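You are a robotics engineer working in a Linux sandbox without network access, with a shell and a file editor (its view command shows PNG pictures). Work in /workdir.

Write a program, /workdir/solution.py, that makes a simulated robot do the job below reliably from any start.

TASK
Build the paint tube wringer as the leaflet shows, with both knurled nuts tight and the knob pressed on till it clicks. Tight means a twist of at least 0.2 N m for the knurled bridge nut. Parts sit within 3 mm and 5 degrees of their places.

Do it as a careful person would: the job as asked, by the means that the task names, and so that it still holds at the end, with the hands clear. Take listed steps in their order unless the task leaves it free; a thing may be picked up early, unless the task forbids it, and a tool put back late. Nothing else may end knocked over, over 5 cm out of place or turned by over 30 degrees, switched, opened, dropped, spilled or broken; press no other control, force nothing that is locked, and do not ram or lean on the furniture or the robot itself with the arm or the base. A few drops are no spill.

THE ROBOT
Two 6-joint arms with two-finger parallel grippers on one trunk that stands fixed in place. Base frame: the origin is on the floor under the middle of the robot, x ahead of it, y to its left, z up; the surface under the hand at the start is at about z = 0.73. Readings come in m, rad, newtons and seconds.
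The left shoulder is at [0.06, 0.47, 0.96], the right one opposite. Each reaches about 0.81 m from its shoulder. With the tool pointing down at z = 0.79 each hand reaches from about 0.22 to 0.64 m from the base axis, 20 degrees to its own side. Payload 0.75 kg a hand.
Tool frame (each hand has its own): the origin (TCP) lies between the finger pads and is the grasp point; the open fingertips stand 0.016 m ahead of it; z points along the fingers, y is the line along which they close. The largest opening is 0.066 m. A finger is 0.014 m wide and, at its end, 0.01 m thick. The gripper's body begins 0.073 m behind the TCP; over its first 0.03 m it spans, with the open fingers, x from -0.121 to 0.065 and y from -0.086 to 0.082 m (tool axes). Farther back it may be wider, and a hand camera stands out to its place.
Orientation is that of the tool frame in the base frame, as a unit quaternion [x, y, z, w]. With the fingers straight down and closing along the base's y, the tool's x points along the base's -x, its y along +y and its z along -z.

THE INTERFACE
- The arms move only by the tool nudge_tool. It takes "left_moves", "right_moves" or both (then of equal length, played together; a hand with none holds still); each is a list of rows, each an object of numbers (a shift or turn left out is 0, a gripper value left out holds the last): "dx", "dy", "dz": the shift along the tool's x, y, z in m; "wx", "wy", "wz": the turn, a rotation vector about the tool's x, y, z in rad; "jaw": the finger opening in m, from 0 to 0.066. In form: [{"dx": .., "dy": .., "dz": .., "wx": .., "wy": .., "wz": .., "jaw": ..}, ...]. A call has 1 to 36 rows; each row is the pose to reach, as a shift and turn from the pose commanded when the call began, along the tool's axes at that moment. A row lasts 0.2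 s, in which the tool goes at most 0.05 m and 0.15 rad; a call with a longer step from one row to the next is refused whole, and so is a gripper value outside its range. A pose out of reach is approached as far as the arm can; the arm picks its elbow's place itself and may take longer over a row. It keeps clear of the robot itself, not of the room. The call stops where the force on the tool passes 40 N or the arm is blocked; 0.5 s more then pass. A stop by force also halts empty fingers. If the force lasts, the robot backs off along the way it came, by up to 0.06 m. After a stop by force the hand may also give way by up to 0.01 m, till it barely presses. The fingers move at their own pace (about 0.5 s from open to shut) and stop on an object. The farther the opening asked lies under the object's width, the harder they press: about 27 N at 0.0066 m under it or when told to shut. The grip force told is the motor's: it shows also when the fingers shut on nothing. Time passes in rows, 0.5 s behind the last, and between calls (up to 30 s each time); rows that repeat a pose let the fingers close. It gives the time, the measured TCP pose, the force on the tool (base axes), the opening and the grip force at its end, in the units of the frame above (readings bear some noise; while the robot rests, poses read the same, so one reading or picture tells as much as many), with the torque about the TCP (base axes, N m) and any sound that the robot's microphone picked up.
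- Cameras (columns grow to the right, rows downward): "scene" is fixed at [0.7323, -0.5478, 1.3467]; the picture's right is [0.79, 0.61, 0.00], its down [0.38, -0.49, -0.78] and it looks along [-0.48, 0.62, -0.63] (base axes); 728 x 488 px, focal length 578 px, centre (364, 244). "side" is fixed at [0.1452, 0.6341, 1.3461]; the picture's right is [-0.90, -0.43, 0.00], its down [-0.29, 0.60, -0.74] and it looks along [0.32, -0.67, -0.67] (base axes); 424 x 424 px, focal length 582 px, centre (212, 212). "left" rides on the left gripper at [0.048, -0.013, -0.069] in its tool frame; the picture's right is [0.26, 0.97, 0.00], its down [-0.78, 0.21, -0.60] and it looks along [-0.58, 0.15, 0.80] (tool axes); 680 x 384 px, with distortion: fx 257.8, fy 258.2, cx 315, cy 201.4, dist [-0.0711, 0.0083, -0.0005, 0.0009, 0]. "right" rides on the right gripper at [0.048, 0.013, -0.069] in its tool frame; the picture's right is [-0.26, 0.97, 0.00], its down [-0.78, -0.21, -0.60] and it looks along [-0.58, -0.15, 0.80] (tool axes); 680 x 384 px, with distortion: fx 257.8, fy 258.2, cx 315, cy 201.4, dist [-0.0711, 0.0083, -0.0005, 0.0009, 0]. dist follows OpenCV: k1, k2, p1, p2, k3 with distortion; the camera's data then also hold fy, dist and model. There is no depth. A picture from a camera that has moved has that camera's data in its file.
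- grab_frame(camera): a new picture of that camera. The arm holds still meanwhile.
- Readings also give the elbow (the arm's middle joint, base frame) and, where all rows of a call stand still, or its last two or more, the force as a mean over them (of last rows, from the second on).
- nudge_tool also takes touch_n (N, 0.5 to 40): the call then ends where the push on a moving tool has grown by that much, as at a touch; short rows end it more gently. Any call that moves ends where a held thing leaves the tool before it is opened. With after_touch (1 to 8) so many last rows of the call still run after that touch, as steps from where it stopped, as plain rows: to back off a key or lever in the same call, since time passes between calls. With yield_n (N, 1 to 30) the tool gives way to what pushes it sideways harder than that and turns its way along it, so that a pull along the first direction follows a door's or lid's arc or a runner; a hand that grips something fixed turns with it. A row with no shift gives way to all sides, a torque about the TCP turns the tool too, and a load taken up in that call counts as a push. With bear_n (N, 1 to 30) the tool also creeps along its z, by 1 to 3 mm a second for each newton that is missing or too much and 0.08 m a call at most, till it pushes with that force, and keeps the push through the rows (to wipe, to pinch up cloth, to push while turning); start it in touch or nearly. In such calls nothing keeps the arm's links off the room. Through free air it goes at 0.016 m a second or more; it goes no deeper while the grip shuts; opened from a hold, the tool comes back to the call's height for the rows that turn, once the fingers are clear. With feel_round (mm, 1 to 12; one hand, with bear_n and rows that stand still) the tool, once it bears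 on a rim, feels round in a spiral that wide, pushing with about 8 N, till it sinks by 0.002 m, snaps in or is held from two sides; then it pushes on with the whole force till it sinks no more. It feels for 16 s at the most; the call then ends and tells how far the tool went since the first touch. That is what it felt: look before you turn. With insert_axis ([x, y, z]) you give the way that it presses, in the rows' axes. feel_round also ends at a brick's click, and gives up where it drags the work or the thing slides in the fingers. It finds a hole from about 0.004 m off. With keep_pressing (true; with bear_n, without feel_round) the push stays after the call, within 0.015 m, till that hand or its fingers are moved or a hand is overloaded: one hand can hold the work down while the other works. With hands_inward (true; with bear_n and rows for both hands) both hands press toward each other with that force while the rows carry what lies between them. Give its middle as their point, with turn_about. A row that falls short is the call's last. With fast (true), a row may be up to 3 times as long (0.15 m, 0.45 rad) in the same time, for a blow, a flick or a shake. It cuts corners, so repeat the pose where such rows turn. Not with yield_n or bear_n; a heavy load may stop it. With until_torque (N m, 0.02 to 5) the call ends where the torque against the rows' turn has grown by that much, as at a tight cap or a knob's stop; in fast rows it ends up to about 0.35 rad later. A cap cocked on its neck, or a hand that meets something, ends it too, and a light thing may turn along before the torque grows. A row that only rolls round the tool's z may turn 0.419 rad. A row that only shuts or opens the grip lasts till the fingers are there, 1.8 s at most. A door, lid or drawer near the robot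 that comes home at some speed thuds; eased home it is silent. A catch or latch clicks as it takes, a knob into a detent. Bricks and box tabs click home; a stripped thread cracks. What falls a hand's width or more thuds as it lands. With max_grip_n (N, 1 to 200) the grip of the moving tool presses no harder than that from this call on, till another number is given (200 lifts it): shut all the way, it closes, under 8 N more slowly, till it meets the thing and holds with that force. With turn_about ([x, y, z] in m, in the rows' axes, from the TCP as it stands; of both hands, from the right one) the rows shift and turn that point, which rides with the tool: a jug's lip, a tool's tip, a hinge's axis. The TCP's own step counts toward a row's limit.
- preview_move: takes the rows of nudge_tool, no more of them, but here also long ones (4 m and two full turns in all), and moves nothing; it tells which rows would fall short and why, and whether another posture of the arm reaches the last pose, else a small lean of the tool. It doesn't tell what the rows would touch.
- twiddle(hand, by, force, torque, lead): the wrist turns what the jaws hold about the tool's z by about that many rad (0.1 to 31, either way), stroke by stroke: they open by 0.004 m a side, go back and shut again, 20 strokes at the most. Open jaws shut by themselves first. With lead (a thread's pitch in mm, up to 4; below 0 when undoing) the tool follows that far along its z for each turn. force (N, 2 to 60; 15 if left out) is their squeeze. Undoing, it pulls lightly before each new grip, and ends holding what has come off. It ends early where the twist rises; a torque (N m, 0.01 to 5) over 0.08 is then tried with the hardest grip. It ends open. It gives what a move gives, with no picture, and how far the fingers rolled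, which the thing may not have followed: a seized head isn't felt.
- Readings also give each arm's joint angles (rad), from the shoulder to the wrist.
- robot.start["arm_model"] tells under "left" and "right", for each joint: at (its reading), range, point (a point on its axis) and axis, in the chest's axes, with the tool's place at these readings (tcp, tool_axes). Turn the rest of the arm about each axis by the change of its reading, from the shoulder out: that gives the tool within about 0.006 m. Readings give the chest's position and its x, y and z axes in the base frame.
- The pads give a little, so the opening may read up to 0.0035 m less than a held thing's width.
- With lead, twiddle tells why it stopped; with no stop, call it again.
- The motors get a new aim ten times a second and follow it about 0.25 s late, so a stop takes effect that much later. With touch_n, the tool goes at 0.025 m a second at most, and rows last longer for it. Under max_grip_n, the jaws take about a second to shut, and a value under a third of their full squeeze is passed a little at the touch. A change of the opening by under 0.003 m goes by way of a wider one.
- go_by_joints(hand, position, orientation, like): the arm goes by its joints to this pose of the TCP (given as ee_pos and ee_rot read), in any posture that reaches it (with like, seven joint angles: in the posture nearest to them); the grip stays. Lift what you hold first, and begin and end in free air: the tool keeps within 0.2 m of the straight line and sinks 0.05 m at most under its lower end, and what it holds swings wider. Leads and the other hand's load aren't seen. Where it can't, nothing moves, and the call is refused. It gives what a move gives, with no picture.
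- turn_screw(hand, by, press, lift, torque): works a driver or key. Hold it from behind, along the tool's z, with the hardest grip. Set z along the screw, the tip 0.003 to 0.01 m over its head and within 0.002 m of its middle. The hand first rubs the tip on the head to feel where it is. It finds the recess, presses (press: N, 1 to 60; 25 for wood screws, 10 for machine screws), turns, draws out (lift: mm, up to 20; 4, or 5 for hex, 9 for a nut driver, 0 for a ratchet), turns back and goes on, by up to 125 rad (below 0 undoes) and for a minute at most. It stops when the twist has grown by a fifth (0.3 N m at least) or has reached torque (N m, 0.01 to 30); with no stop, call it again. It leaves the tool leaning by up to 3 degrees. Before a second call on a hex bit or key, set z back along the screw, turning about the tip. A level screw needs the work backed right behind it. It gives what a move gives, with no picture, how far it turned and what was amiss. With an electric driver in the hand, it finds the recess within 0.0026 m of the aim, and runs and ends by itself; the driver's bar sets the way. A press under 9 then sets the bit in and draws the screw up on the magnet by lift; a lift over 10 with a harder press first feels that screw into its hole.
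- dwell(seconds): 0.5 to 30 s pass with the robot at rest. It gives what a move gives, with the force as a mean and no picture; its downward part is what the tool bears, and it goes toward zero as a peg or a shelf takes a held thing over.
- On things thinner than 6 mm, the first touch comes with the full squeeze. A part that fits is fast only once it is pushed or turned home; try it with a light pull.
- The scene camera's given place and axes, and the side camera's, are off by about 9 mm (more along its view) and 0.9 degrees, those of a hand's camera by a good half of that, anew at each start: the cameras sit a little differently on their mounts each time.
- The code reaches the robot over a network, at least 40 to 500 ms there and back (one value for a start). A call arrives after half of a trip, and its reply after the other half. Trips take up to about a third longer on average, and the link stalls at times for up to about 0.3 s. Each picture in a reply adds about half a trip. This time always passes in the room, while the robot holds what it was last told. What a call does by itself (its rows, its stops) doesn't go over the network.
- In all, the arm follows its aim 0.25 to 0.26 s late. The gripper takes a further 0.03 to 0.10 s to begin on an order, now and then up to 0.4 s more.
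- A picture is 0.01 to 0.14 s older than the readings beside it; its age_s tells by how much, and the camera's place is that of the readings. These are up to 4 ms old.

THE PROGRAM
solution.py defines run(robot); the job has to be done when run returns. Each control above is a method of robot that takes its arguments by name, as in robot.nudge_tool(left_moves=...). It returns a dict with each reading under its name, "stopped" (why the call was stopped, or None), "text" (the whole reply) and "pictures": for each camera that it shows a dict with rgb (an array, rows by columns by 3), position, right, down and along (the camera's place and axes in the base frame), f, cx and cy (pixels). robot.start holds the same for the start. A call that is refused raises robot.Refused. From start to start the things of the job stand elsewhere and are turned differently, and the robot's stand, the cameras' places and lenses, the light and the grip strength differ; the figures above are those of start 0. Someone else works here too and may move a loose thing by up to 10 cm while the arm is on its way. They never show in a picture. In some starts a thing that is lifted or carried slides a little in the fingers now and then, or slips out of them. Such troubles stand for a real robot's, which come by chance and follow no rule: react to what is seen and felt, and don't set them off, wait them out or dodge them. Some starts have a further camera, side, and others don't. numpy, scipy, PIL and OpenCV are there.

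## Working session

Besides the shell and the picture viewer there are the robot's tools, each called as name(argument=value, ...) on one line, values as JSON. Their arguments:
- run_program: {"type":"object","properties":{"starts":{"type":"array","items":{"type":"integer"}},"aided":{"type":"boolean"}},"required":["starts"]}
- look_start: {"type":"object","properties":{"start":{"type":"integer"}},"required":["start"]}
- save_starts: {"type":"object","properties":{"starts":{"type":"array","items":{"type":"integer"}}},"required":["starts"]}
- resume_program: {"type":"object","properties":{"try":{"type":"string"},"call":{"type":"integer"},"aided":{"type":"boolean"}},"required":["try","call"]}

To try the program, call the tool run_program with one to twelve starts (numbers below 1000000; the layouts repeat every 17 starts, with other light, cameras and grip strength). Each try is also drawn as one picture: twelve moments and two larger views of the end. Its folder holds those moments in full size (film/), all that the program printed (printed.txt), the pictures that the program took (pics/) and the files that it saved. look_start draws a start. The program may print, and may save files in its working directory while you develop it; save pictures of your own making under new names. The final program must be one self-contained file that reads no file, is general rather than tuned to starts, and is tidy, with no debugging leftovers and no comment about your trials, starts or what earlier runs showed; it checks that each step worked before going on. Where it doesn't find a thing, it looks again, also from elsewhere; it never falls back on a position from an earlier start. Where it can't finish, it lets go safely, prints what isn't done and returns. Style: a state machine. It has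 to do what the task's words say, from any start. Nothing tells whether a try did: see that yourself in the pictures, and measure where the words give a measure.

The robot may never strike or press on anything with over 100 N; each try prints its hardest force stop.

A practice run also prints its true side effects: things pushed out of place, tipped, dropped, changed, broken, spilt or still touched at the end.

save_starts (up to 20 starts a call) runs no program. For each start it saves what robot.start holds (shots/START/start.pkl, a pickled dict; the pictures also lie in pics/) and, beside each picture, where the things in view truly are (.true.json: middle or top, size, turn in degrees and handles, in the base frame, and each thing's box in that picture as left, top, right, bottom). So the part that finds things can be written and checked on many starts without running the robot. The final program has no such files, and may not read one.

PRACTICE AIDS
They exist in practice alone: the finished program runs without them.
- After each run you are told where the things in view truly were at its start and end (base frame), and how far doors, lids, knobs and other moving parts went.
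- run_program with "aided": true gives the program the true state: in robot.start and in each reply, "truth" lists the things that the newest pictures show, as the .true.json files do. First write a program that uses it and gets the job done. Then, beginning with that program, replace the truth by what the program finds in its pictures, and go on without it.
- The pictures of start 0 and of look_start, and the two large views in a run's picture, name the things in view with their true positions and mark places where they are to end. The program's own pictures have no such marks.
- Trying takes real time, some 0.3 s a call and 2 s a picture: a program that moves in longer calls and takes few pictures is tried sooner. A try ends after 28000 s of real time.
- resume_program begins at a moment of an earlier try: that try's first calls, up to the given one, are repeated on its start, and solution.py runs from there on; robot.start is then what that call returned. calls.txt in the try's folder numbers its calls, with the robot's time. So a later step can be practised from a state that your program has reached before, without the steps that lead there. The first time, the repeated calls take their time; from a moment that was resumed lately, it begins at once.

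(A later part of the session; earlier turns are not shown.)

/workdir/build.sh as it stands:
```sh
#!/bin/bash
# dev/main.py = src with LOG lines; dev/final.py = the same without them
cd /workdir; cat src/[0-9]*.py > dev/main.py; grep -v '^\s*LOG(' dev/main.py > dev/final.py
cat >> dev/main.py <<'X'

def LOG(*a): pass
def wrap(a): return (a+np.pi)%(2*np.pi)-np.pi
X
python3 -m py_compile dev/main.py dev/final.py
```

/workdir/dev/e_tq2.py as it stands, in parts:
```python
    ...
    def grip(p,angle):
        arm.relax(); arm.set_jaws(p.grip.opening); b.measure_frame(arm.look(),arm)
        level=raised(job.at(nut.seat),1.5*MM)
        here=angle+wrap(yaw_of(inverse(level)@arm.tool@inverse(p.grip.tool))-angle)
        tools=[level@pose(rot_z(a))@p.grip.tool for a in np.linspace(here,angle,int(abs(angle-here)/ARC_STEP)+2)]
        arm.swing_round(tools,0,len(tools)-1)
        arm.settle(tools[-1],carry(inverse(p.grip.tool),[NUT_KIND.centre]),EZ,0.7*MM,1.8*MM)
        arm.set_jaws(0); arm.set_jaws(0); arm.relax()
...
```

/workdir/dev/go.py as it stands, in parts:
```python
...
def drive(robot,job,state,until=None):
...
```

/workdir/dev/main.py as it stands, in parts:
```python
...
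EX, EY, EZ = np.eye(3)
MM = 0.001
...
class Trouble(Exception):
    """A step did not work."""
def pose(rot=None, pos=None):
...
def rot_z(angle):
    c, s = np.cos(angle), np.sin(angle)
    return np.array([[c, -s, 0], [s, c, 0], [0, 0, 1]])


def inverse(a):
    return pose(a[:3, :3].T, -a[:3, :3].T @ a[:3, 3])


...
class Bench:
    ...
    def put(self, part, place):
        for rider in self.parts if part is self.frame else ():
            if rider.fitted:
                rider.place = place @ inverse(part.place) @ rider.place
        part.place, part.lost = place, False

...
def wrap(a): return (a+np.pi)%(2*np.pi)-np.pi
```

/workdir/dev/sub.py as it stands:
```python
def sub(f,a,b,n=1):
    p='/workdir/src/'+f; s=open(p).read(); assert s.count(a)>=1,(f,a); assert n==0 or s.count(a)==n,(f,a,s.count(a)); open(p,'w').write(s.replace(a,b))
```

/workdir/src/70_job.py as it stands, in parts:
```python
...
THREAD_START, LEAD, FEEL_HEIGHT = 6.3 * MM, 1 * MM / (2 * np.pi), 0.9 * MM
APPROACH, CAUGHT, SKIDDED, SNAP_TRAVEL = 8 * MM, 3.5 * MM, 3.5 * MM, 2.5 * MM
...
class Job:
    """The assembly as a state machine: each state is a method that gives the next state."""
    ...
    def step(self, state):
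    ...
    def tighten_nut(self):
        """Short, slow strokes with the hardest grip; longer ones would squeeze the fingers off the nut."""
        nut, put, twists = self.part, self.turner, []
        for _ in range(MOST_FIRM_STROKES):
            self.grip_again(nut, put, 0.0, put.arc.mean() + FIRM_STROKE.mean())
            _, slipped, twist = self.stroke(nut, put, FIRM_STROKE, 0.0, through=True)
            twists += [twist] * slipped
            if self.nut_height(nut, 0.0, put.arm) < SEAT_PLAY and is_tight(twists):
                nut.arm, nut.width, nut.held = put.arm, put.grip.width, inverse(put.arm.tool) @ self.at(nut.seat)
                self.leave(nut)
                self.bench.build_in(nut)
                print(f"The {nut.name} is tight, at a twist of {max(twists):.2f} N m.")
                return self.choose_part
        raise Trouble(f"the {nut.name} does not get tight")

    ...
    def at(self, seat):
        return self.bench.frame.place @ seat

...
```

```bash
cd /workdir; cp -r src src_ctx12; cp solution.py dev/good_051.py; sed -n 1,16p src/70_job.py; sed -n 284,312p src/70_job.py; cat dev/go.py; cat dev/harness.py | head -120
```

```text
# ---------------------------------------------------------------------------------------------- the job

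THREAD_START, LEAD, FEEL_HEIGHT = 6.3 * MM, 1 * MM / (2 * np.pi), 0.9 * MM
APPROACH, CAUGHT, SKIDDED, SNAP_TRAVEL = 8 * MM, 3.5 * MM, 3.5 * MM, 2.5 * MM
WIGGLES = np.array([2, 3, 4, 4]) * MM
SEATED = np.array([0.8 * MM, 1.5 * MM, 0.6 * MM, 0.01, 0.01, 0.01])
ON_STUD = np.array([0.3 * MM, 0.3 * MM, 3 * MM, 0.005, 0.005, 1e-4])
NUDGES = np.array([[0, 0], [0, 0], [0.8, 0], [-0.8, 0], [0, 0.8], [0, -0.8]]) * MM
TIGHT, ROLL_FRICTION = 0.2, 0.06
KNURL, ASTRAY, SEAT_PLAY = 0.4 * MM, 2.2 * MM, 2.5 * MM
REGRIP_PLAY = np.array([0.9, 1.2, 1.6]) * MM
FIRM_STROKE = np.arange(11) * 0.06
LONGEST_SWING, MOST_TURNS, MOST_FIRM_STROKES = 14, 14, 24
MOST_TROUBLES = 12



    # ------------------------------------------------------------------ nuts

    def nut_order(self, place):
        """A nut that is on the stud already comes first, else the one farther left."""
        return norm((place - self.at(self.part.seat))[:3, 3]) > 15 * MM, -place[1, 3]

    def stroke(self, nut, put, angles, height, through=False):
        """Turns the held nut clockwise about its stud, near its seat step by step. Fingers that slip ride up on the knurl,
        which ends the stroke unless it is to go through. Gives the angle done, whether they slipped, and the most twist felt."""
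        arm, axis = put.arm, self.at(nut.seat)
        closing = unit(sideways(arm.tool[:3, 1], EZ))
        axis = shifted(axis, closing * (closing @ (arm.tool - axis)[:3, 3]))
        start = inverse(axis) @ arm.tool
        tools = [axis @ pose(rot_z(-angle), -EZ * min(LEAD * angle, max(height, 0))) @ start for angle in angles]
        done, narrowest, slipped, twist, astray = 0, arm.opening, False, 0.0, False
        while done < len(angles) - 1 and not astray and (through or not slipped):
            goal = np.clip((height - LEAD * angles > FEEL_HEIGHT).sum() - 1, done + 1, done + LONGEST_SWING)
            arm.swing_round(tools, done, goal, wait=2)
            done, narrowest, twist = goal, min(narrowest, arm.opening), max(twist, arm.torque[2])
            astray = norm(gap(arm.tool, tools[done])[:2]) > ASTRAY
            slipped = bool(slipped or arm.opening > narrowest + KNURL or arm.torque[2] > TIGHT + ROLL_FRICTION)
            LOG("stroke", angles[done], (height - LEAD * angles[done]) * 1e3, gap(arm.tool, tools[done]), arm.opening * 1e3, arm.torque[2], slipped)
        return angles[done], slipped, twist

    def nut_height(self, nut, guess, arm):
        view = arm.look()
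        nut.place = self.at(raised(nut.seat, guess))
        self.bench.measure_frame(view, arm)
import sys; sys.path.insert(0,'/workdir/dev')
import resource,main,harness as H,traceback,numpy as np,time
main.MOST_TROUBLES=5
def drive(robot,job,state,until=None):
    t0=time.time()
    try:
        while state and not (until and until in (state.__name__, job.part and job.part.name)):
            state=job.step(state)
            if state and state.__name__!='choose_part': H.save(robot,job,state.__name__+' '+(job.part.name if job.part else ''))
    except Exception as e:
        main.LOG(traceback.format_exc()); print('FAILED',state.__name__,robot.n,repr(e))
    print('calls',robot.n,'t',robot.clock,'real',int(time.time()-t0),'cpu',int(time.process_time()),'MB',resource.getrusage(0).ru_maxrss>>10)
def resume(robot,run,n,name,until=None):
    robot,job=H.resume(robot,run,n)
    drive(robot,job,getattr(job,name),until)
def whole(robot):
    robot=H.wrap(robot); job=main.Job(robot); drive(robot,job,job.look_round)
"""dev only: logs views, counts calls, pickles state"""
import pickle, sys, os, time, copy, numpy as np
np.set_printoptions(precision=1,suppress=True,linewidth=190)
import main
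class Proxy:
    def __init__(s,robot): s._r=robot; s.start=robot.start; s.Refused=robot.Refused; s.n=0; s.truth=robot.start.get('truth'); s.f=open('replies.txt','a'); s.clock=0
    def __getattr__(s,k):
        if k.startswith('__'): raise AttributeError(k)
        def f(**kw):
            r=getattr(s._r,k)(**kw)
            s.n+=1
            if r.get('truth'): s.truth=r['truth']
            s.clock=r.get('clock',s.clock)
            sides=[x for x in('left','right') if x+'_moves' in kw or kw.get('hand')==x] or ['left','right']
            t=[l for l in r['text'].splitlines() if not l.startswith(('chest','left_elbow','right_elbow','truth','left_ee_rot','right_ee_rot')+tuple(x+'_' for x in('left','right') if x not in sides))]
            print(s.n,k,{a:(b if not a.endswith('moves') else len(b)) for a,b in kw.items()},' | '.join(t),file=s.f,flush=True)
            odd=[l for l in t if not l.startswith(('left_','right_','clock','taken','left joints','right joints'))]
            if odd: main.LOG('!!',*odd)
            return r
        return f
def consts():
    d={}
    for k,v in vars(main).items():
        if isinstance(v,(main.Shape,main.Kind)): d[id(v)]=k
    return d
class P(pickle.Pickler):
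    def persistent_id(s,o): return 'robot' if isinstance(o,Proxy) else s.c.get(id(o))
def dump(o,name):
    with open(name,'wb') as f: p=P(f); p.c=consts(); p.dump(o)
def load(name,robot=None):
    class U(pickle.Unpickler):
        def persistent_load(s,i): return robot if i=='robot' else getattr(main,i)
    with open(name,'rb') as f: return U(f).load()
def log_views(main):
    look=main.Arm.look
    def f(self,*a,**k):
        v=look(self,*a,**k); v.side=self.side; v.call=self.robot.n; v.opening=self.opening; v.truth=self.robot.truth; v.mount=self.model.mount
        w=copy.copy(v); w.__dict__.pop('soft',None); w.fingers=None
        os.makedirs('views',exist_ok=True); dump(w,f'views/{v.call:04d}.pkl')
        if not v.located: main.LOG('(unlocated)')
        return v
    main.Arm.look=f
    send=main.Arm._send
    def h(self,commands,**k):
        r=send(self,commands,**k)
        with open('moves.pkl','ab') as f: pickle.dump(dict(n=self.robot.n,side=self.side,ok=r,cmd=np.array([main.backward(self.shoulder,c) for c in commands]),q=self.q,force=self.force,torque=self.torque,aim=self.aim,ways=self.ways,lag=self.friction.state.copy(),shoulder=self.shoulder,clock=self.robot.clock),f)
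        return r
    main.Arm._send=h
    fit=main.fit
    def g(shape,guess,views,*a,**k):
        r=fit(shape,guess,views,*a,**k)
        if len(views)==1 and hasattr(views[0],'call'):
            with open('fits.pkl','ab') as f: pickle.dump((views[0].call,consts().get(id(shape),'FRAME'),guess,r[0],r[1],views[0].place),f)
        return r
    main.fit=g
def fits(run,name='fits'):
    out=[]
    with open(f'/workdir/runs/{run}/{name}.pkl','rb') as f:
        try:
            while 1: out.append(pickle.load(f))
        except EOFError: return out
def views(run):
    import glob
    return [load(f) for f in sorted(glob.glob(f'/workdir/runs/{run}/views/*.pkl'))]
def fmt(x):
    if isinstance(x,np.ndarray):
        if x.shape==(4,4):
            return f'<{x[0,3]*1e3:.1f},{x[1,3]*1e3:.1f},{x[2,3]*1e3:.1f} y{np.degrees(main.yaw_of(x)):.0f} t{np.degrees(np.arccos(min(1,abs(x[2,2])))):.0f}>'
        if x.shape==(6,): return '['+' '.join(f'{v*1e3:.1f}' for v in x[:3])+'|'+' '.join(f'{v:.1f}' for v in np.degrees(x[3:]))+']'
        return '['+' '.join(f'{v:.3g}' for v in x.ravel())+']'
    if isinstance(x,(float,np.floating)): return f'{x:.3g}'
    return str(x)
def wrap(robot,n=0,echo=False):
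    robot=Proxy(robot); robot.n=n; log_views(main); f=open('log.txt','a')
    def LOG(*a):
        line=f'{robot.n} '+' '.join(map(fmt,a)); print(line,file=f,flush=True)
        if echo: print(line)
    main.LOG=LOG
    return robot
def save(robot,o,tag=''): dump(o,f'state_{robot.n}.pkl'); main.LOG('== state',robot.n,tag,f't={robot.clock}')
def resume(robot,run,n,echo=False):
    robot=wrap(robot,n,echo); return robot,load(f'/workdir/runs/{run}/state_{n}.pkl',robot)
def resume_at(robot,run,state,n):
    """job of a nearby state, arm bookkeeping as it was after call n"""
    robot=wrap(robot,n); job=load(f'/workdir/runs/{run}/state_{state}.pkl',robot)
    for a in job.bench.arms:
        m=[m for m in fits(run,'moves') if m['n']<=n and m['side']==a.side][-1]
        a.note(robot.start); a.command=main.forward(a.shoulder,m['cmd'][-1]); a.aim=m['aim']; a.ways=m['ways']; a.friction.state=m['lag']
    return robot,job
```

```bash
cd /workdir/dev; python3 - <<'X'
from sub import sub
f='70_job.py'
sub(f,'''APPROACH, CAUGHT, SKIDDED''','''BITE, BEARING, LIFTED = 0.5 * MM, 4 * MM, 3 * MM
APPROACH, CAUGHT, SKIDDED''')
sub(f,'''        """Turns the held nut clockwise about its stud, near its seat step by step. Fingers that slip ride up on the knurl,
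        which ends the stroke unless it is to go through. Gives the angle done, whether they slipped, and the most twist felt."""
        arm, axis = put.arm, self.at(nut.seat)
''','''        """Turns the held nut clockwise about its stud: bearing down till the thread bites, near the seat step by step.
        Fingers that slip ride up on the knurl, which ends the stroke unless it is to go through.
        Gives the angle done, whether they slipped, and the most twist felt."""
        arm, axis, loose = put.arm, self.at(nut.seat), height > THREAD_START - BITE
''')
sub(f,'''        tools = [axis @ pose(rot_z(-angle), -EZ * min(LEAD * angle, max(height, 0))) @ start for angle in angles]
''','''        tools = [axis @ pose(rot_z(-angle), -EZ * (BEARING * loose + min(LEAD * angle, max(height, 0)))) @ start for angle in angles]
''')
sub(f,'''arm.torque[2], slipped)
        return angles[done], slipped, twist
''','''arm.torque[2], slipped)
            if loose and (arm.tool - tools[0])[2, 3] > BEARING + LIFTED:
                self.count_as_held(nut, put)
                raise Trouble(f"the {nut.name} came up off its stud")
        return angles[done], slipped, twist

    @staticmethod
    def count_as_held(nut, put):
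        nut.arm, nut.width, nut.held = put.arm, put.grip.width, inverse(put.grip.tool)
''')
sub(f,'''                nut.arm, nut.width, nut.held = put.arm, put.grip.width, inverse(put.arm.tool) @ self.at(nut.seat)
''','''                self.count_as_held(nut, put)
''')
X
cd ..; ./build.sh; grep -n "def turning_choices" -A32 src/50_planning.py; cat > solution.py <<'X'
import sys; sys.path.insert(0,'/workdir/dev')
import go,main,harness as H,numpy as np
def run(robot):
    robot=H.wrap(robot); job=main.Job(robot)
    # dev only: the first stroke of the second nut pulls up instead of bearing down, to try the recovery
    stroke=main.Job.stroke; left=[1]
    def f(self,nut,put,angles,height,through=False):
        if nut.name=='right nut' and left[0]:
            left[0]=0; keep=main.BEARING; main.BEARING=-6*main.MM
            try: return stroke(self,nut,put,angles,height,through)
            finally: main.BEARING=keep
        return stroke(self,nut,put,angles,height,through)
    main.Job.stroke=f
    go.drive(robot,job,job.look_round,'knob')
X
```

```text
132:def turning_choices(arms, seat, terrain):
133-    """Every arm and grip that can turn a nut on this seat, each with its longest clockwise arc of angles.
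134-    Where the stud is too far for an upright tool, a leaning one swings round the stud's axis."""
135-    found = {}
136-    for arm, grip in ((arm, grip) for arm in arms for grip in NUT_KIND.fine_grips if grip.tool[2, 2] < -0.75):
137-        arcs, roll = [[]], -np.inf
138-        for angle in -ARC_STEP * np.arange(4 * np.pi / ARC_STEP):
139-            tool = seat @ pose(rot_z(angle)) @ grip.tool
140-            fine = arm.reaches(raised(tool, 0.01)) and abs(arm.joints(tool)[5]) < 2.8 and arm.joints(tool)[4] > 0.45
141-            if not fine or arm.joints(tool)[5] < roll:
142-                arcs.append([])
143-            if fine and terrain.tightness([raised(tool, 3 * MM)], grip.opening) < np.inf:
144-                arcs[-1].append(angle)
145-            else:
146-                arcs.append([])
147-            roll = arm.joints(tool)[5] if fine else -np.inf
148-        arc = list(max(arcs, key=len))
149-        while arc and arm.stretch(seat @ pose(rot_z(arc[0])) @ grip.tool) > EASY_REACH:
150-            arc.pop(0)
151-        if len(arc) > 6:
152-            tool = seat @ pose(rot_z(arc[0])) @ grip.tool
153-            found[arm, grip] = Choice(100 / len(arc) - 2.5 - grip.cost / 2, arm, grip, tool)
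154-            found[arm, grip].arc = np.array(arc)
155-    return found
156-
157-
158-def free_spots(kind, place, terrain):
159-    """The poses on the bare mat in which a part may be put down for a while."""
160-    for rest in kind.next_rests(place):
161-        for x in np.arange(-0.14, 0.141, 0.035):
162-            for y in np.arange(-0.225, 0.226, 0.0375):
163-                spot = kind.lying(rest, np.array([x, y]))
164-                outline = np.concatenate([carry(end, np.r_[kind.shape.points, kind.inside]) for end in (spot, kind.at_rest(spot))])
```

run_program(starts=[173,181,179,185], aided=true)

```text
start 173: the program ran to its end; ended at 8 s after 3 calls; force stops 0; side effects: none; picture: runs/052_start173/film.png
truly, at the start (base frame, m): steel drive roller middle [0.28, 0.193, 0.753], turned 0.0 degrees; brass roller middle [0.38, 0.205, 0.753], turned 0.0 degrees; black bridge middle [0.46, 0.037, 0.745], turned 67.0 degrees; knurled bridge nut middle [0.214, -0.218, 0.745], turned -92.0 degrees; knurled bridge nut middle [0.303, -0.12, 0.745], turned 69.0 degrees; cream knob middle [0.397, -0.085, 0.749], turned -129.0 degrees; wringer frame middle [0.343, 0.03, 0.784], turned -90.0 degrees; wringer work mat middle [0.34, 0.03, 0.743], turned -90.0 degrees; wringer leaflet middle [0.637, 0.118, 0.863], turned -89.0 degrees
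truly, at the end (base frame, m): steel drive roller middle [0.28, 0.193, 0.753], turned 0.0 degrees; brass roller middle [0.38, 0.205, 0.753], turned 0.0 degrees; black bridge middle [0.46, 0.037, 0.745], turned 67.0 degrees; knurled bridge nut middle [0.214, -0.218, 0.745], turned -92.0 degrees; knurled bridge nut middle [0.303, -0.12, 0.745], turned 69.0 degrees; cream knob middle [0.397, -0.085, 0.749], turned -129.0 degrees; wringer frame middle [0.343, 0.03, 0.784], turned -90.0 degrees; wringer work mat middle [0.34, 0.03, 0.743], turned -90.0 degrees
FAILED look_round 3 AttributeError("'Arm' object has no attribute 'force'")
calls 3 t 8.3 real 7 cpu 5 MB 132

start 181: the program ran to its end; ended at 10 s after 3 calls; force stops 0; side effects: none; picture: runs/052_start181/film.png
truly, at the start (base frame, m): steel drive roller middle [0.43, 0.143, 0.753], turned 0.0 degrees; brass roller middle [0.53, 0.155, 0.753], turned 0.0 degrees; black bridge middle [0.509, -0.171, 0.746], turned 122.0 degrees; knurled bridge nut middle [0.599, -0.097, 0.745], turned 52.0 degrees; knurled bridge nut middle [0.347, -0.053, 0.745], turned 133.0 degrees; cream knob middle [0.597, -0.182, 0.749], turned -157.0 degrees; wringer frame middle [0.493, -0.02, 0.784], turned -90.0 degrees; wringer work mat middle [0.49, -0.02, 0.743], turned -90.0 degrees
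truly, at the end (base frame, m): steel drive roller middle [0.43, 0.143, 0.753], turned 0.0 degrees; brass roller middle [0.53, 0.155, 0.753], turned 0.0 degrees; black bridge middle [0.509, -0.171, 0.746], turned 122.0 degrees; knurled bridge nut middle [0.599, -0.097, 0.745], turned 52.0 degrees; knurled bridge nut middle [0.347, -0.053, 0.745], turned 133.0 degrees; cream knob middle [0.597, -0.182, 0.749], turned -157.0 degrees; wringer frame middle [0.493, -0.02, 0.784], turned -90.0 degrees; wringer work mat middle [0.49, -0.02, 0.743], turned -90.0 degrees
FAILED look_round 3 AttributeError("'Arm' object has no attribute 'force'")
calls 3 t 9.6 real 8 cpu 5 MB 132

start 179: the program ran to its end; ended at 8 s after 3 calls; force stops 0; side effects: none; picture: runs/052_start179/film.png
truly, at the start (base frame, m): steel drive roller middle [0.43, 0.343, 0.753], turned 0.0 degrees; brass roller middle [0.53, 0.355, 0.753], turned 0.0 degrees; black bridge middle [0.575, -0.037, 0.745], turned -164.0 degrees; knurled bridge nut middle [0.643, 0.254, 0.745], turned 104.0 degrees; knurled bridge nut middle [0.455, -0.068, 0.745], turned 31.0 degrees; cream knob middle [0.371, -0.073, 0.749], turned -129.0 degrees; wringer frame middle [0.493, 0.18, 0.784], turned -90.0 degrees; wringer work mat middle [0.49, 0.18, 0.743], turned -90.0 degrees; wringer leaflet middle [0.774, 0.18, 0.863], turned -90.0 degrees
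truly, at the end (base frame, m): steel drive roller middle [0.43, 0.343, 0.753], turned 0.0 degrees; brass roller middle [0.53, 0.355, 0.753], turned 0.0 degrees; black bridge middle [0.575, -0.037, 0.745], turned -164.0 degrees; knurled bridge nut middle [0.643, 0.254, 0.745], turned 104.0 degrees; knurled bridge nut middle [0.455, -0.068, 0.745], turned 31.0 degrees; cream knob middle [0.371, -0.073, 0.749], turned -129.0 degrees; wringer frame middle [0.493, 0.18, 0.784], turned -90.0 degrees; wringer work mat middle [0.49, 0.18, 0.743], turned -90.0 degrees
FAILED look_round 3 AttributeError("'Arm' object has no attribute 'force'")
calls 3 t 8.0 real 7 cpu 5 MB 132

start 185: the program ran to its end; ended at 9 s after 3 calls; force stops 0; side effects: none; picture: runs/052_start185/film.png
truly, at the start (base frame, m): steel drive roller middle [0.379, 0.143, 0.753], turned 0.0 degrees; brass roller middle [0.479, 0.155, 0.753], turned 0.0 degrees; black bridge middle [0.496, -0.248, 0.747], turned 14.0 degrees; knurled bridge nut middle [0.54, -0.098, 0.745], turned 62.0 degrees; knurled bridge nut middle [0.438, -0.129, 0.745], turned -52.0 degrees; cream knob middle [0.305, -0.291, 0.744], turned -115.0 degrees; wringer frame middle [0.443, -0.02, 0.784], turned -90.0 degrees; wringer work mat middle [0.44, -0.02, 0.743], turned -90.0 degrees
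truly, at the end (base frame, m): steel drive roller middle [0.379, 0.143, 0.753], turned 0.0 degrees; brass roller middle [0.479, 0.155, 0.753], turned 0.0 degrees; black bridge middle [0.496, -0.248, 0.747], turned 14.0 degrees; knurled bridge nut middle [0.54, -0.098, 0.745], turned 62.0 degrees; knurled bridge nut middle [0.438, -0.129, 0.745], turned -52.0 degrees; cream knob middle [0.305, -0.291, 0.744], turned -115.0 degrees; wringer frame middle [0.443, -0.02, 0.784], turned -90.0 degrees; wringer work mat middle [0.44, -0.02, 0.743], turned -90.0 degrees
FAILED look_round 3 AttributeError("'Arm' object has no attribute 'force'")
calls 3 t 9.0 real 9 cpu 4 MB 131
```

```bash
cd /workdir/dev; sed -i "s/force=self.force,/force=np.array(self.reply[self.side+'_contact_force']),/" harness.py; grep -n "\.force" harness.py go.py ups.py
```

```text
(no output)
```

run_program(starts=[173,181,179,185], aided=true)

```text
start 173: the program ran to its end; ended at 1284 s after 699 calls; force stops 0; side effects: none; picture: runs/053_start173/film.png
truly, at the start (base frame, m): steel drive roller middle [0.28, 0.193, 0.753], turned 0.0 degrees; brass roller middle [0.38, 0.205, 0.753], turned 0.0 degrees; black bridge middle [0.46, 0.037, 0.745], turned 67.0 degrees; knurled bridge nut middle [0.214, -0.218, 0.745], turned -92.0 degrees; knurled bridge nut middle [0.303, -0.12, 0.745], turned 69.0 degrees; cream knob middle [0.397, -0.085, 0.749], turned -129.0 degrees; wringer frame middle [0.343, 0.03, 0.784], turned -90.0 degrees; wringer work mat middle [0.34, 0.03, 0.743], turned -90.0 degrees; wringer leaflet middle [0.637, 0.118, 0.863], turned -89.0 degrees
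truly, at the end (base frame, m): steel drive roller middle [0.361, 0.026, 0.776], turned 6.0 degrees; brass roller middle [0.36, 0.039, 0.797], turned 6.0 degrees; black bridge middle [0.367, 0.039, 0.812], turned -84.0 degrees; knurled bridge nut middle [0.381, 0.0, 0.828], turned -160.0 degrees; knurled bridge nut middle [0.373, 0.08, 0.828], turned -133.0 degrees; cream knob middle [0.397, -0.084, 0.749], turned -129.0 degrees; wringer frame middle [0.342, 0.036, 0.784], turned -84.0 degrees; wringer work mat middle [0.34, 0.031, 0.743], turned -90.0 degrees; wringer leaflet middle [0.637, 0.118, 0.863], turned -89.0 degrees
The left nut is tight, at a twist of 0.34 N m.
Trouble: the right nut came up off its stud
The right nut is tight, at a twist of 0.36 N m.
calls 699 t 1283.9 real 1143 cpu 153 MB 309

start 181: the program ran to its end; ended at 1386 s after 656 calls; force stops 0; side effects: none; picture: runs/053_start181/film.png
truly, at the start (base frame, m): steel drive roller middle [0.43, 0.143, 0.753], turned 0.0 degrees; brass roller middle [0.53, 0.155, 0.753], turned 0.0 degrees; black bridge middle [0.509, -0.171, 0.746], turned 122.0 degrees; knurled bridge nut middle [0.599, -0.097, 0.745], turned 52.0 degrees; knurled bridge nut middle [0.347, -0.053, 0.745], turned 133.0 degrees; cream knob middle [0.597, -0.182, 0.749], turned -157.0 degrees; wringer frame middle [0.493, -0.02, 0.784], turned -90.0 degrees; wringer work mat middle [0.49, -0.02, 0.743], turned -90.0 degrees
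truly, at the end (base frame, m): steel drive roller middle [0.512, -0.03, 0.776], turned 1.0 degrees; brass roller middle [0.512, -0.018, 0.797], turned 1.0 degrees; black bridge middle [0.519, -0.018, 0.812], turned -89.0 degrees; knurled bridge nut middle [0.689, -0.104, 0.737], turned -148.0 degrees; knurled bridge nut middle [0.528, 0.022, 0.828], turned -162.0 degrees; cream knob middle [0.597, -0.182, 0.749], turned -157.0 degrees
The left nut is tight, at a twist of 0.31 N m.
Trouble: stopped in row 20 (right hand): the held thing left the tool; the commanded pose is now the measured one
Trouble: no hand can take the right nut
Trouble: no hand can take the right nut
Trouble: no hand can take the right nut
Trouble: no hand can take the right nut
Not done: right nut, knob
calls 656 t 1386.0 real 1133 cpu 189 MB 305

start 179: the program ran to its end; ended at 1411 s after 685 calls; force stops 0; side effects: none; picture: runs/053_start179/film.png
truly, at the start (base frame, m): steel drive roller middle [0.43, 0.343, 0.753], turned 0.0 degrees; brass roller middle [0.53, 0.355, 0.753], turned 0.0 degrees; black bridge middle [0.575, -0.037, 0.745], turned -164.0 degrees; knurled bridge nut middle [0.643, 0.254, 0.745], turned 104.0 degrees; knurled bridge nut middle [0.455, -0.068, 0.745], turned 31.0 degrees; cream knob middle [0.371, -0.073, 0.749], turned -129.0 degrees; wringer frame middle [0.493, 0.18, 0.784], turned -90.0 degrees; wringer work mat middle [0.49, 0.18, 0.743], turned -90.0 degrees; wringer leaflet middle [0.774, 0.18, 0.863], turned -90.0 degrees
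truly, at the end (base frame, m): steel drive roller middle [0.498, 0.16, 0.776], turned -9.0 degrees; brass roller middle [0.5, 0.173, 0.797], turned -10.0 degrees; black bridge middle [0.507, 0.171, 0.812], turned -100.0 degrees; knurled bridge nut middle [0.523, 0.209, 0.828], turned 48.0 degrees; knurled bridge nut middle [0.51, 0.13, 0.828], turned 98.0 degrees; cream knob middle [0.371, -0.072, 0.749], turned -129.0 degrees; wringer frame middle [0.483, 0.176, 0.784], turned -99.0 degrees; wringer work mat middle [0.49, 0.18, 0.743], turned -90.0 degrees; wringer leaflet middle [0.774, 0.18, 0.863], turned -90.0 degrees
Trouble: the left nut left the fingers
The left nut is tight, at a twist of 0.46 N m.
The right nut is tight, at a twist of 0.33 N m.
calls 685 t 1410.7 real 1225 cpu 182 MB 294

start 185: the program ran to its end; ended at 1244 s after 734 calls; force stops 0; side effects: none; picture: runs/053_start185/film.png
truly, at the start (base frame, m): steel drive roller middle [0.379, 0.143, 0.753], turned 0.0 degrees; brass roller middle [0.479, 0.155, 0.753], turned 0.0 degrees; black bridge middle [0.496, -0.248, 0.747], turned 14.0 degrees; knurled bridge nut middle [0.54, -0.098, 0.745], turned 62.0 degrees; knurled bridge nut middle [0.438, -0.129, 0.745], turned -52.0 degrees; cream knob middle [0.305, -0.291, 0.744], turned -115.0 degrees; wringer frame middle [0.443, -0.02, 0.784], turned -90.0 degrees; wringer work mat middle [0.44, -0.02, 0.743], turned -90.0 degrees
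truly, at the end (base frame, m): steel drive roller middle [0.465, -0.036, 0.776], turned 2.0 degrees; brass roller middle [0.463, -0.024, 0.797], turned 2.0 degrees; black bridge middle [0.471, -0.023, 0.812], turned -88.0 degrees; knurled bridge nut middle [0.479, 0.017, 0.828], turned 112.0 degrees; knurled bridge nut middle [0.482, -0.063, 0.828], turned -16.0 degrees; cream knob middle [0.306, -0.291, 0.744], turned -117.0 degrees; wringer frame middle [0.446, -0.024, 0.784], turned -88.0 degrees; wringer work mat middle [0.441, -0.02, 0.743], turned -90.0 degrees; wringer leaflet middle [0.746, -0.028, 0.863], turned -86.0 degrees
The left nut is tight, at a twist of 0.37 N m.
The right nut is tight, at a twist of 0.42 N m.
calls 734 t 1243.8 real 1154 cpu 167 MB 307
```

```bash
cd /workdir/runs; for s in 173 179 181 185; do echo "== $s"; grep "^[0-9]* *frame\| arc \|TROUBLE\|== state" 053_start$s/log.txt | grep -v "frame" | cut -c1-90 | tr '\n' ';'; echo; done; grep -n "frame" 053_start179/log.txt | head -3; cat ../dev/fm.py
```

```text
== 173
76 == state 76 lower_in steel roller t=186.5;123 == state 123 lower_in brass roller t=275.8;164 == state 164 lower_in bridge t=331.8;198 == state 198 start_nut left nut t=406.1;228 == state 228 run_nut_down left nut t=454.8;228 arc 41 20;390 == state 390 tighten_nut left nut t=742.6;423 == state 423 start_nut right nut t=783.6;447 == state 447 run_nut_down right nut t=826.4;447 arc 26 20;448 TROUBLE the right nut came up off its stud;448 == state 448 recover right nut t=830.2;493 == state 493 start_nut right nut t=925.8;518 == state 518 run_nut_down right nut t=976.2;518 arc 28 15;658 == state 658 tighten_nut right nut t=1235.3;699 == state 699 press_on knob t=1283.9;
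== 179
72 == state 72 lower_in steel roller t=193.8;118 == state 118 lower_in brass roller t=291.6;150 == state 150 lower_in bridge t=342.5;207 == state 207 start_nut left nut t=460.6;218 TROUBLE the left nut left the fingers;218 == state 218 recover left nut t=484.5;253 == state 253 start_nut left nut t=573.0;279 == state 279 run_nut_down left nut t=650.0;279 arc 43 10;373 == state 373 tighten_nut left nut t=873.1;410 == state 410 start_nut right nut t=927.3;441 == state 441 run_nut_down right nut t=979.4;441 arc 22 30;620 == state 620 tighten_nut right nut t=1317.0;685 == state 685 press_on knob t=1410.7;
== 181
76 == state 76 lower_in steel roller t=198.2;115 == state 115 lower_in brass roller t=285.8;152 == state 152 lower_in bridge t=345.2;188 == state 188 start_nut left nut t=414.9;217 == state 217 run_nut_down left nut t=473.8;217 arc 14 35;410 == state 410 tighten_nut left nut t=819.3;481 == state 481 start_nut right nut t=916.4;492 TROUBLE stopped in row 20 (right hand): the held thing left the tool; the commanded po;492 == state 492 recover right nut t=944.9;530 == state 530 start_nut right nut t=1030.3;530 TROUBLE no hand can take the right nut;530 == state 530 recover right nut t=1030.3;569 == state 569 start_nut right nut t=1140.8;569 TROUBLE no hand can take the right nut;569 == state 569 recover right nut t=1140.8;608 == state 608 start_nut right nut t=1243.7;608 TROUBLE no hand can take the right nut;608 == state 608 recover right nut t=1243.7;647 == state 647 start_nut right nut t=1347.7;647 TROUBLE no hand can take the right nut;647 == state 647 give_up right nut t=1347.7;
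== 185
76 == state 76 lower_in steel roller t=185.7;128 == state 128 lower_in brass roller t=283.9;169 == state 169 lower_in bridge t=341.0;206 == state 206 start_nut left nut t=402.8;246 == state 246 run_nut_down left nut t=482.5;246 arc 14 35;465 == state 465 tighten_nut left nut t=828.7;504 == state 504 start_nut right nut t=875.5;530 == state 530 run_nut_down right nut t=914.1;530 arc 20 15;694 == state 694 tighten_nut right nut t=1195.0;734 == state 734 press_on knob t=1243.8;
3:72 found frame <-0.1,0.3,-0.0 y0 t0> 0.615
33:87 frame [0.1 -0.1 0.0|-0.0 0.0 0.1] 0.633
80:114 frame [0.1 -0.1 -0.3|-0.1 -0.0 -0.2] 0.545
# frame movements per run: big corrections and the sum per state
import sys,glob,re,numpy as np
for f in sorted(glob.glob(f'/workdir/runs/{sys.argv[1]}/log.txt')):
    o=''; tot=np.zeros(3); name='look'
    for l in list(open(f))+['0 == state 0 end end']:
        w=l.split()
        if len(w)<2: continue
        if w[1]=='frame':
            g=[float(x) for x in re.search(r'\[(.*)\]',l).group(1).replace('|',' ').split()]; tot+=[g[0],g[1],g[5]]
        if w[1]=='==':
            if np.abs(tot).max()>0.9: o+=f' {name}({tot[0]:.1f},{tot[1]:.1f},{tot[2]:.1f}°)'
            tot[:]=0; name=w[4][:5]+'-'+w[5][:5]
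    print(f.split('/')[3][9:],o)
```

```bash
cd /workdir; sed -n '/TROUBLE/,$p' runs/053_start181/log.txt | grep -v "candidates\|unlocated" | cut -c1-170 | head -30; cat src/35_kinds.py
```

```text
492 TROUBLE stopped in row 20 (right hand): the held thing left the tool; the commanded pose is now the measured one
492 == state 492 recover right nut t=944.9
530 found frame <2.0,1.4,0.0 y1 t0> 0.506
530 found right nut <205.0,-87.2,-6.4 y-123 t50> 0.421
530 found knob <107.3,-162.0,0.0 y0 t0> 0.63
530 == state 530 start_nut right nut t=1030.3
530 relay inf
530 plan inf None None None
530 TROUBLE no hand can take the right nut
530 == state 530 recover right nut t=1030.3
569 found frame <2.0,1.4,0.0 y1 t0> 0.492
569 found right nut <199.6,-83.8,-8.0 y0 t0> 0.634
569 found knob <107.3,-162.1,0.0 y0 t0> 0.631
569 == state 569 start_nut right nut t=1140.8
569 relay inf
569 plan inf None None None
569 TROUBLE no hand can take the right nut
569 == state 569 recover right nut t=1140.8
608 found frame <2.0,1.4,0.0 y1 t0> 0.469
608 found right nut <199.5,-83.7,-8.0 y0 t0> 0.611
608 found knob <107.3,-162.0,0.0 y0 t0> 0.644
608 == state 608 start_nut right nut t=1243.7
608 relay inf
608 plan inf None None None
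608 TROUBLE no hand can take the right nut
608 == state 608 recover right nut t=1243.7
647 found frame <2.0,1.4,0.0 y1 t0> 0.473
647 found right nut <199.6,-83.8,-8.0 y0 t0> 0.62
647 found knob <107.3,-162.0,0.0 y0 t0> 0.651
647 == state 647 start_nut right nut t=1347.7
# ---------------------------------------------------------------------------------------------- grips

class Grip:
    """A way to hold a part: the tool's pose in the part's frame. A rough one only serves to shift the part."""

    def __init__(self, tool, width, opening, cost=0.0, rough=False):
        self.tool, self.width, self.opening, self.cost, self.rough = tool, width, opening, cost, rough


def grip_from_above(lying, point, floor, width, opening, lean, skew=0, cost=0.0, rough=False):
    """For a part with the attitude lying: the jaws close along y, the middle line of their pads passes through the point,
    and their ends come down to floor below it (mm). The tool leans about y and is skewed about x (degrees)."""
    rot = DOWN @ rot_y(np.radians(lean))
    back = pose(None, -EZ * (floor * MM + (PAD @ rot[2]).min()) / rot[2, 2])
    tool = pose(lying.T @ turn(EX * np.radians(skew)) @ rot, np.array(point) * MM) @ back
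    return Grip(tool, width * MM, opening * MM, cost + (lean / 25) ** 2, rough)


class Kind:
    """A sort of part: its shape and look, how it may be held, how it is symmetric, how it may lie, and the points that guide it in.
    Its twins are the turned poses that look much like it. One without grips stands on the mat throughout."""

    def __init__(self, shape, tint, grips, turns, rests, guides=((0, 0, 0),), twins=()):
        self.shape, self.tint, self.grips, self.rests = shape, tint, grips, rests
        self.guides = np.array(guides) * MM
        self.fine_grips = [grip for grip in grips if not grip.rough]
        self.stands = not grips
        self.turns = np.array([pose(rot) for rot in turns])
        body = shape.bodies[0]
        self.centre = (body.min(0) + body.max(0)) / 2
        self.twins = [pose(rot, self.centre - rot @ self.centre) for rot in twins]
        self.inside = self.centre + 0.6 * (np.linspace(body, self.centre, 3, endpoint=False).reshape(-1, 3) - self.centre)

    def squared(self, place):
        """The same pose of a round part, with its x level."""
        if len(self.turns) == 1:
            return place
        axis = place[:3, 2]
        x = unit(np.cross(EZ, axis) if abs(axis[2]) < 0.995 else np.cross(EY, axis))
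        return pose(np.c_[x, np.cross(axis, x), axis], place[:3, 3])

    def uprights(self, place):
        """The part's own directions that point up when it lies on a level floor."""
        if self.shape in (STEEL, BRASS):
            return [unit(place[2, :3] * [1, 1, 0])]
        return [BRIDGE_REST[2], -EZ, EX, -EX] if self.shape is BRIDGE else [EZ, -EZ]

    def overturned(self, place):
        return self.shape not in (STEEL, BRASS) and place[2, 2] < 0.6

    def righting_grips(self, place):
        """The grips that lean far enough to bring an overturned part a quarter turn toward upright."""
        low, high = -np.cos(angle_between(place[:3, 2], EZ) - np.array([0.8, 0.65]))
        return [grip for grip in self.grips if grip.rough and low < grip.tool[2, 2] < high and abs(grip.tool[2, 1]) < 0.01]

    def between_jaws(self, held):
        """How a part with this pose in the tool's frame comes to sit when the jaws shut: in their middle, its axis along the pads."""
        axis = held[:3, 1 if self.shape is BRIDGE else 2]
        rot = swing(axis, axis * [1, 0, 1]) @ held[:3, :3]
        return pose(rot, carry(held, self.centre) * [1, 0, 1] - rot @ self.centre)

    def next_rests(self, place):
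        """The attitudes to lay the part down in. A hand cannot turn it right over: a nut or the knob goes by way of its rim,
        and the bridge is let go leaning on an edge or an end, so that it tips onto its feet."""
        if self.shape in (STEEL, BRASS):
            return [rot @ ALONG_SHAFT for rot in about_z(90)]
        if self.shape is BRIDGE:
            return [rot @ rest for rest in (BRIDGE_LEANS if self.overturned(place) else [BRIDGE_REST]) for rot in about_z(45)]
        if self.overturned(place):
            return [np.eye(3), *(rot @ rot_y(np.pi / 2) for rot in about_z(45)), rot_y(np.pi)]
        return [np.eye(3)]

    def at_rest(self, place):
        """Where on the mat the part ends up when it is let go in one of those attitudes."""
        up, corners = place[:3, :3] @ BRIDGE_REST[2], carry(place, self.shape.corners)
        foot = corners[corners[:, 2] < corners[:, 2].min() + MM].mean(0)
        tip = swing(up, EZ) if self.shape is BRIDGE and up[2] > 0 else np.eye(3)
        return self.lying(tip @ place[:3, :3], foot + tip @ (carry(place, self.centre) - foot))

    def lying(self, rot, spot, floor=0.0):
        """The pose with this attitude, its centre over the spot and its lowest point on the floor."""
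        height = 0.0 if self.stands else -(self.shape.corners @ rot[2]).min()
        return pose(rot, [*(spot[:2] - (rot @ self.centre)[:2]), floor + height])


def about_z(step):
    return [rot_z(angle) for angle in np.radians(np.arange(0, 360, step))]


def round_rests():
    tipped = [rot @ rot_y(angle) for angle in (0.75, 1.7) for rot in about_z(45)]
    return [np.eye(3), rot_y(np.pi)] + tipped


def roller_grips():
    return [grip_from_above(rot_z(flip) @ ALONG_SHAFT, (0, 0, along), depth + 0.08 * abs(lean), 21.4, 35, lean,
                            cost=abs(along) / 12 + (8.5 - depth) / 3)
            for flip in (-np.pi / 2, np.pi / 2) for lean in range(-30, 31, 10) for along in (0, -12, 12) for depth in (8.5, 5.5)]


def bridge_grips():
    """The bridge lies aslant on its feet; jaws that come nearer to level get deeper round it."""
    skews, floors = {10: 0.0, 14: 1.0, 0: 0.5, -10: 1.5}, {6: 0.0, 3.5: 1.0, 0: 4.0}
    return [grip_from_above(rot_z(side * np.pi / 2), (0, along, 4.5), floor, 46, 55, lean, skew * side,
                            skews[skew] + floors[floor] + abs(along) / 12, rough=abs(along) > 15)
            for skew in skews for floor in floors for side in (-1, 1) for along in (0, -15, 15, -30, 30, -42, 42)
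            for lean in (0, -8, 8, -15, 15, -22, 22, -30, 30, -37, 37, -45, 45)]


def overturned_bridge_grips():
    """Across the thickness of a bridge that stands on a long edge, and across the width of one that lies on its back."""
    on_edge = [grip_from_above(rot_z(side * np.pi / 2) @ rot_y(edge * np.pi / 2), (-12 * edge, along, 4.5), floor, BRIDGE_THICK, 23, lean,
                               cost=abs(along) / 12 + (8 - floor) / 3, rough=True)
               for side in (-1, 1) for edge in (-1, 1) for along in (0, -18, 18) for floor in (8, 1) for lean in range(-45, 46, 15)]
    on_back = [grip_from_above(rot_z(side * np.pi / 2) @ rot_y(np.pi), (0, along, 4.5), floor, 46, 55, lean, skew, 3.5 - floor + abs(skew) / 3, rough=True)
               for side in (-1, 1) for floor in (3.5, 1.5) for lean in (0, -15, 15, -28, 28, -38, 38, -45, 45)
               for skew in (0, -8, 8, -15, 15) for along in (0, -38, 38) if abs(lean) < 30 or along * side * lean < 0]
    return on_edge + on_back


def round_grips(middle, floor, rough_floors, width, weight):
    """Across the rim of a nut or knob, whose middle is this far from the hub's end: lying on its hub, on its face, or on its rim."""
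    grips = [grip_from_above(np.eye(3), (0, 0, middle), floor, width, width + 13, lean) for lean in range(-50, 51, 5)]
    for lying, depth in zip((np.eye(3), rot_y(np.pi), rot_y(np.pi / 2), rot_y(-np.pi / 2)), (*rough_floors, 7, 7)):
        grips += [grip_from_above(lying, (0, 0, middle), depth - less, width, width + 8, lean, skew, 1 + abs(skew) / 8 + less / 2, rough=True)
                  for lean in range(-56, 57, 4) for skew in range(-16, 17, 4) for less in (0, 3.5) if abs(lean) + 2 * abs(skew) <= 60]
    for grip in grips:
        grip.cost *= weight
    return grips


def frame_kind(parts):
    """The frame with these parts on their seats."""
    bodies = FRAME.bodies + [carry(part.seat, body) for part in parts for body in part.kind.shape.bodies]
    return Kind(Shape([body / MM for body in bodies], step=3), "red", [], [np.eye(3)], about_z(15))


BRIDGE_REST = rot_y(0.283)
BRIDGE_LEANS = [rot_y(0.97), rot_y(-0.97), turn(1.37 * EX), turn(-1.37 * EX), rot_y(np.pi)]
JOURNALS, BRIDGE_HOLES = ((0, 0, -40), (0, 0, 40)), ((10, -STUD_Y, 0), (10, STUD_Y, 0))
ROLLER_RESTS = [rot @ ALONG_SHAFT for rot in about_z(22.5)]
STEEL_KIND = Kind(STEEL, "grey", roller_grips(), about_z(10), ROLLER_RESTS, JOURNALS, [rot_y(np.pi)])
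BRASS_KIND = Kind(BRASS, "gold", roller_grips(), about_z(10) + [rot_y(np.pi) @ rot for rot in about_z(10)], ROLLER_RESTS[:8], JOURNALS)
BRIDGE_KIND = Kind(BRIDGE, "black", bridge_grips() + overturned_bridge_grips(), [np.eye(3)],
                   [rot @ rot_y(tip) for rot in about_z(15) for tip in (0, 0.283, 0.55, 1.0, np.pi / 2, np.pi)],
                   BRIDGE_HOLES, [turn(np.pi * axis) for axis in np.eye(3)])
NUT_KIND = Kind(NUT, "gold", round_grips(8, 6, (5, 4.5), 26.4, 1), about_z(15), round_rests())
KNOB_KIND = Kind(KNOB, "cream", round_grips(14, 8, (4, 6), 37.6, 0.5), about_z(7.5), round_rests())
```

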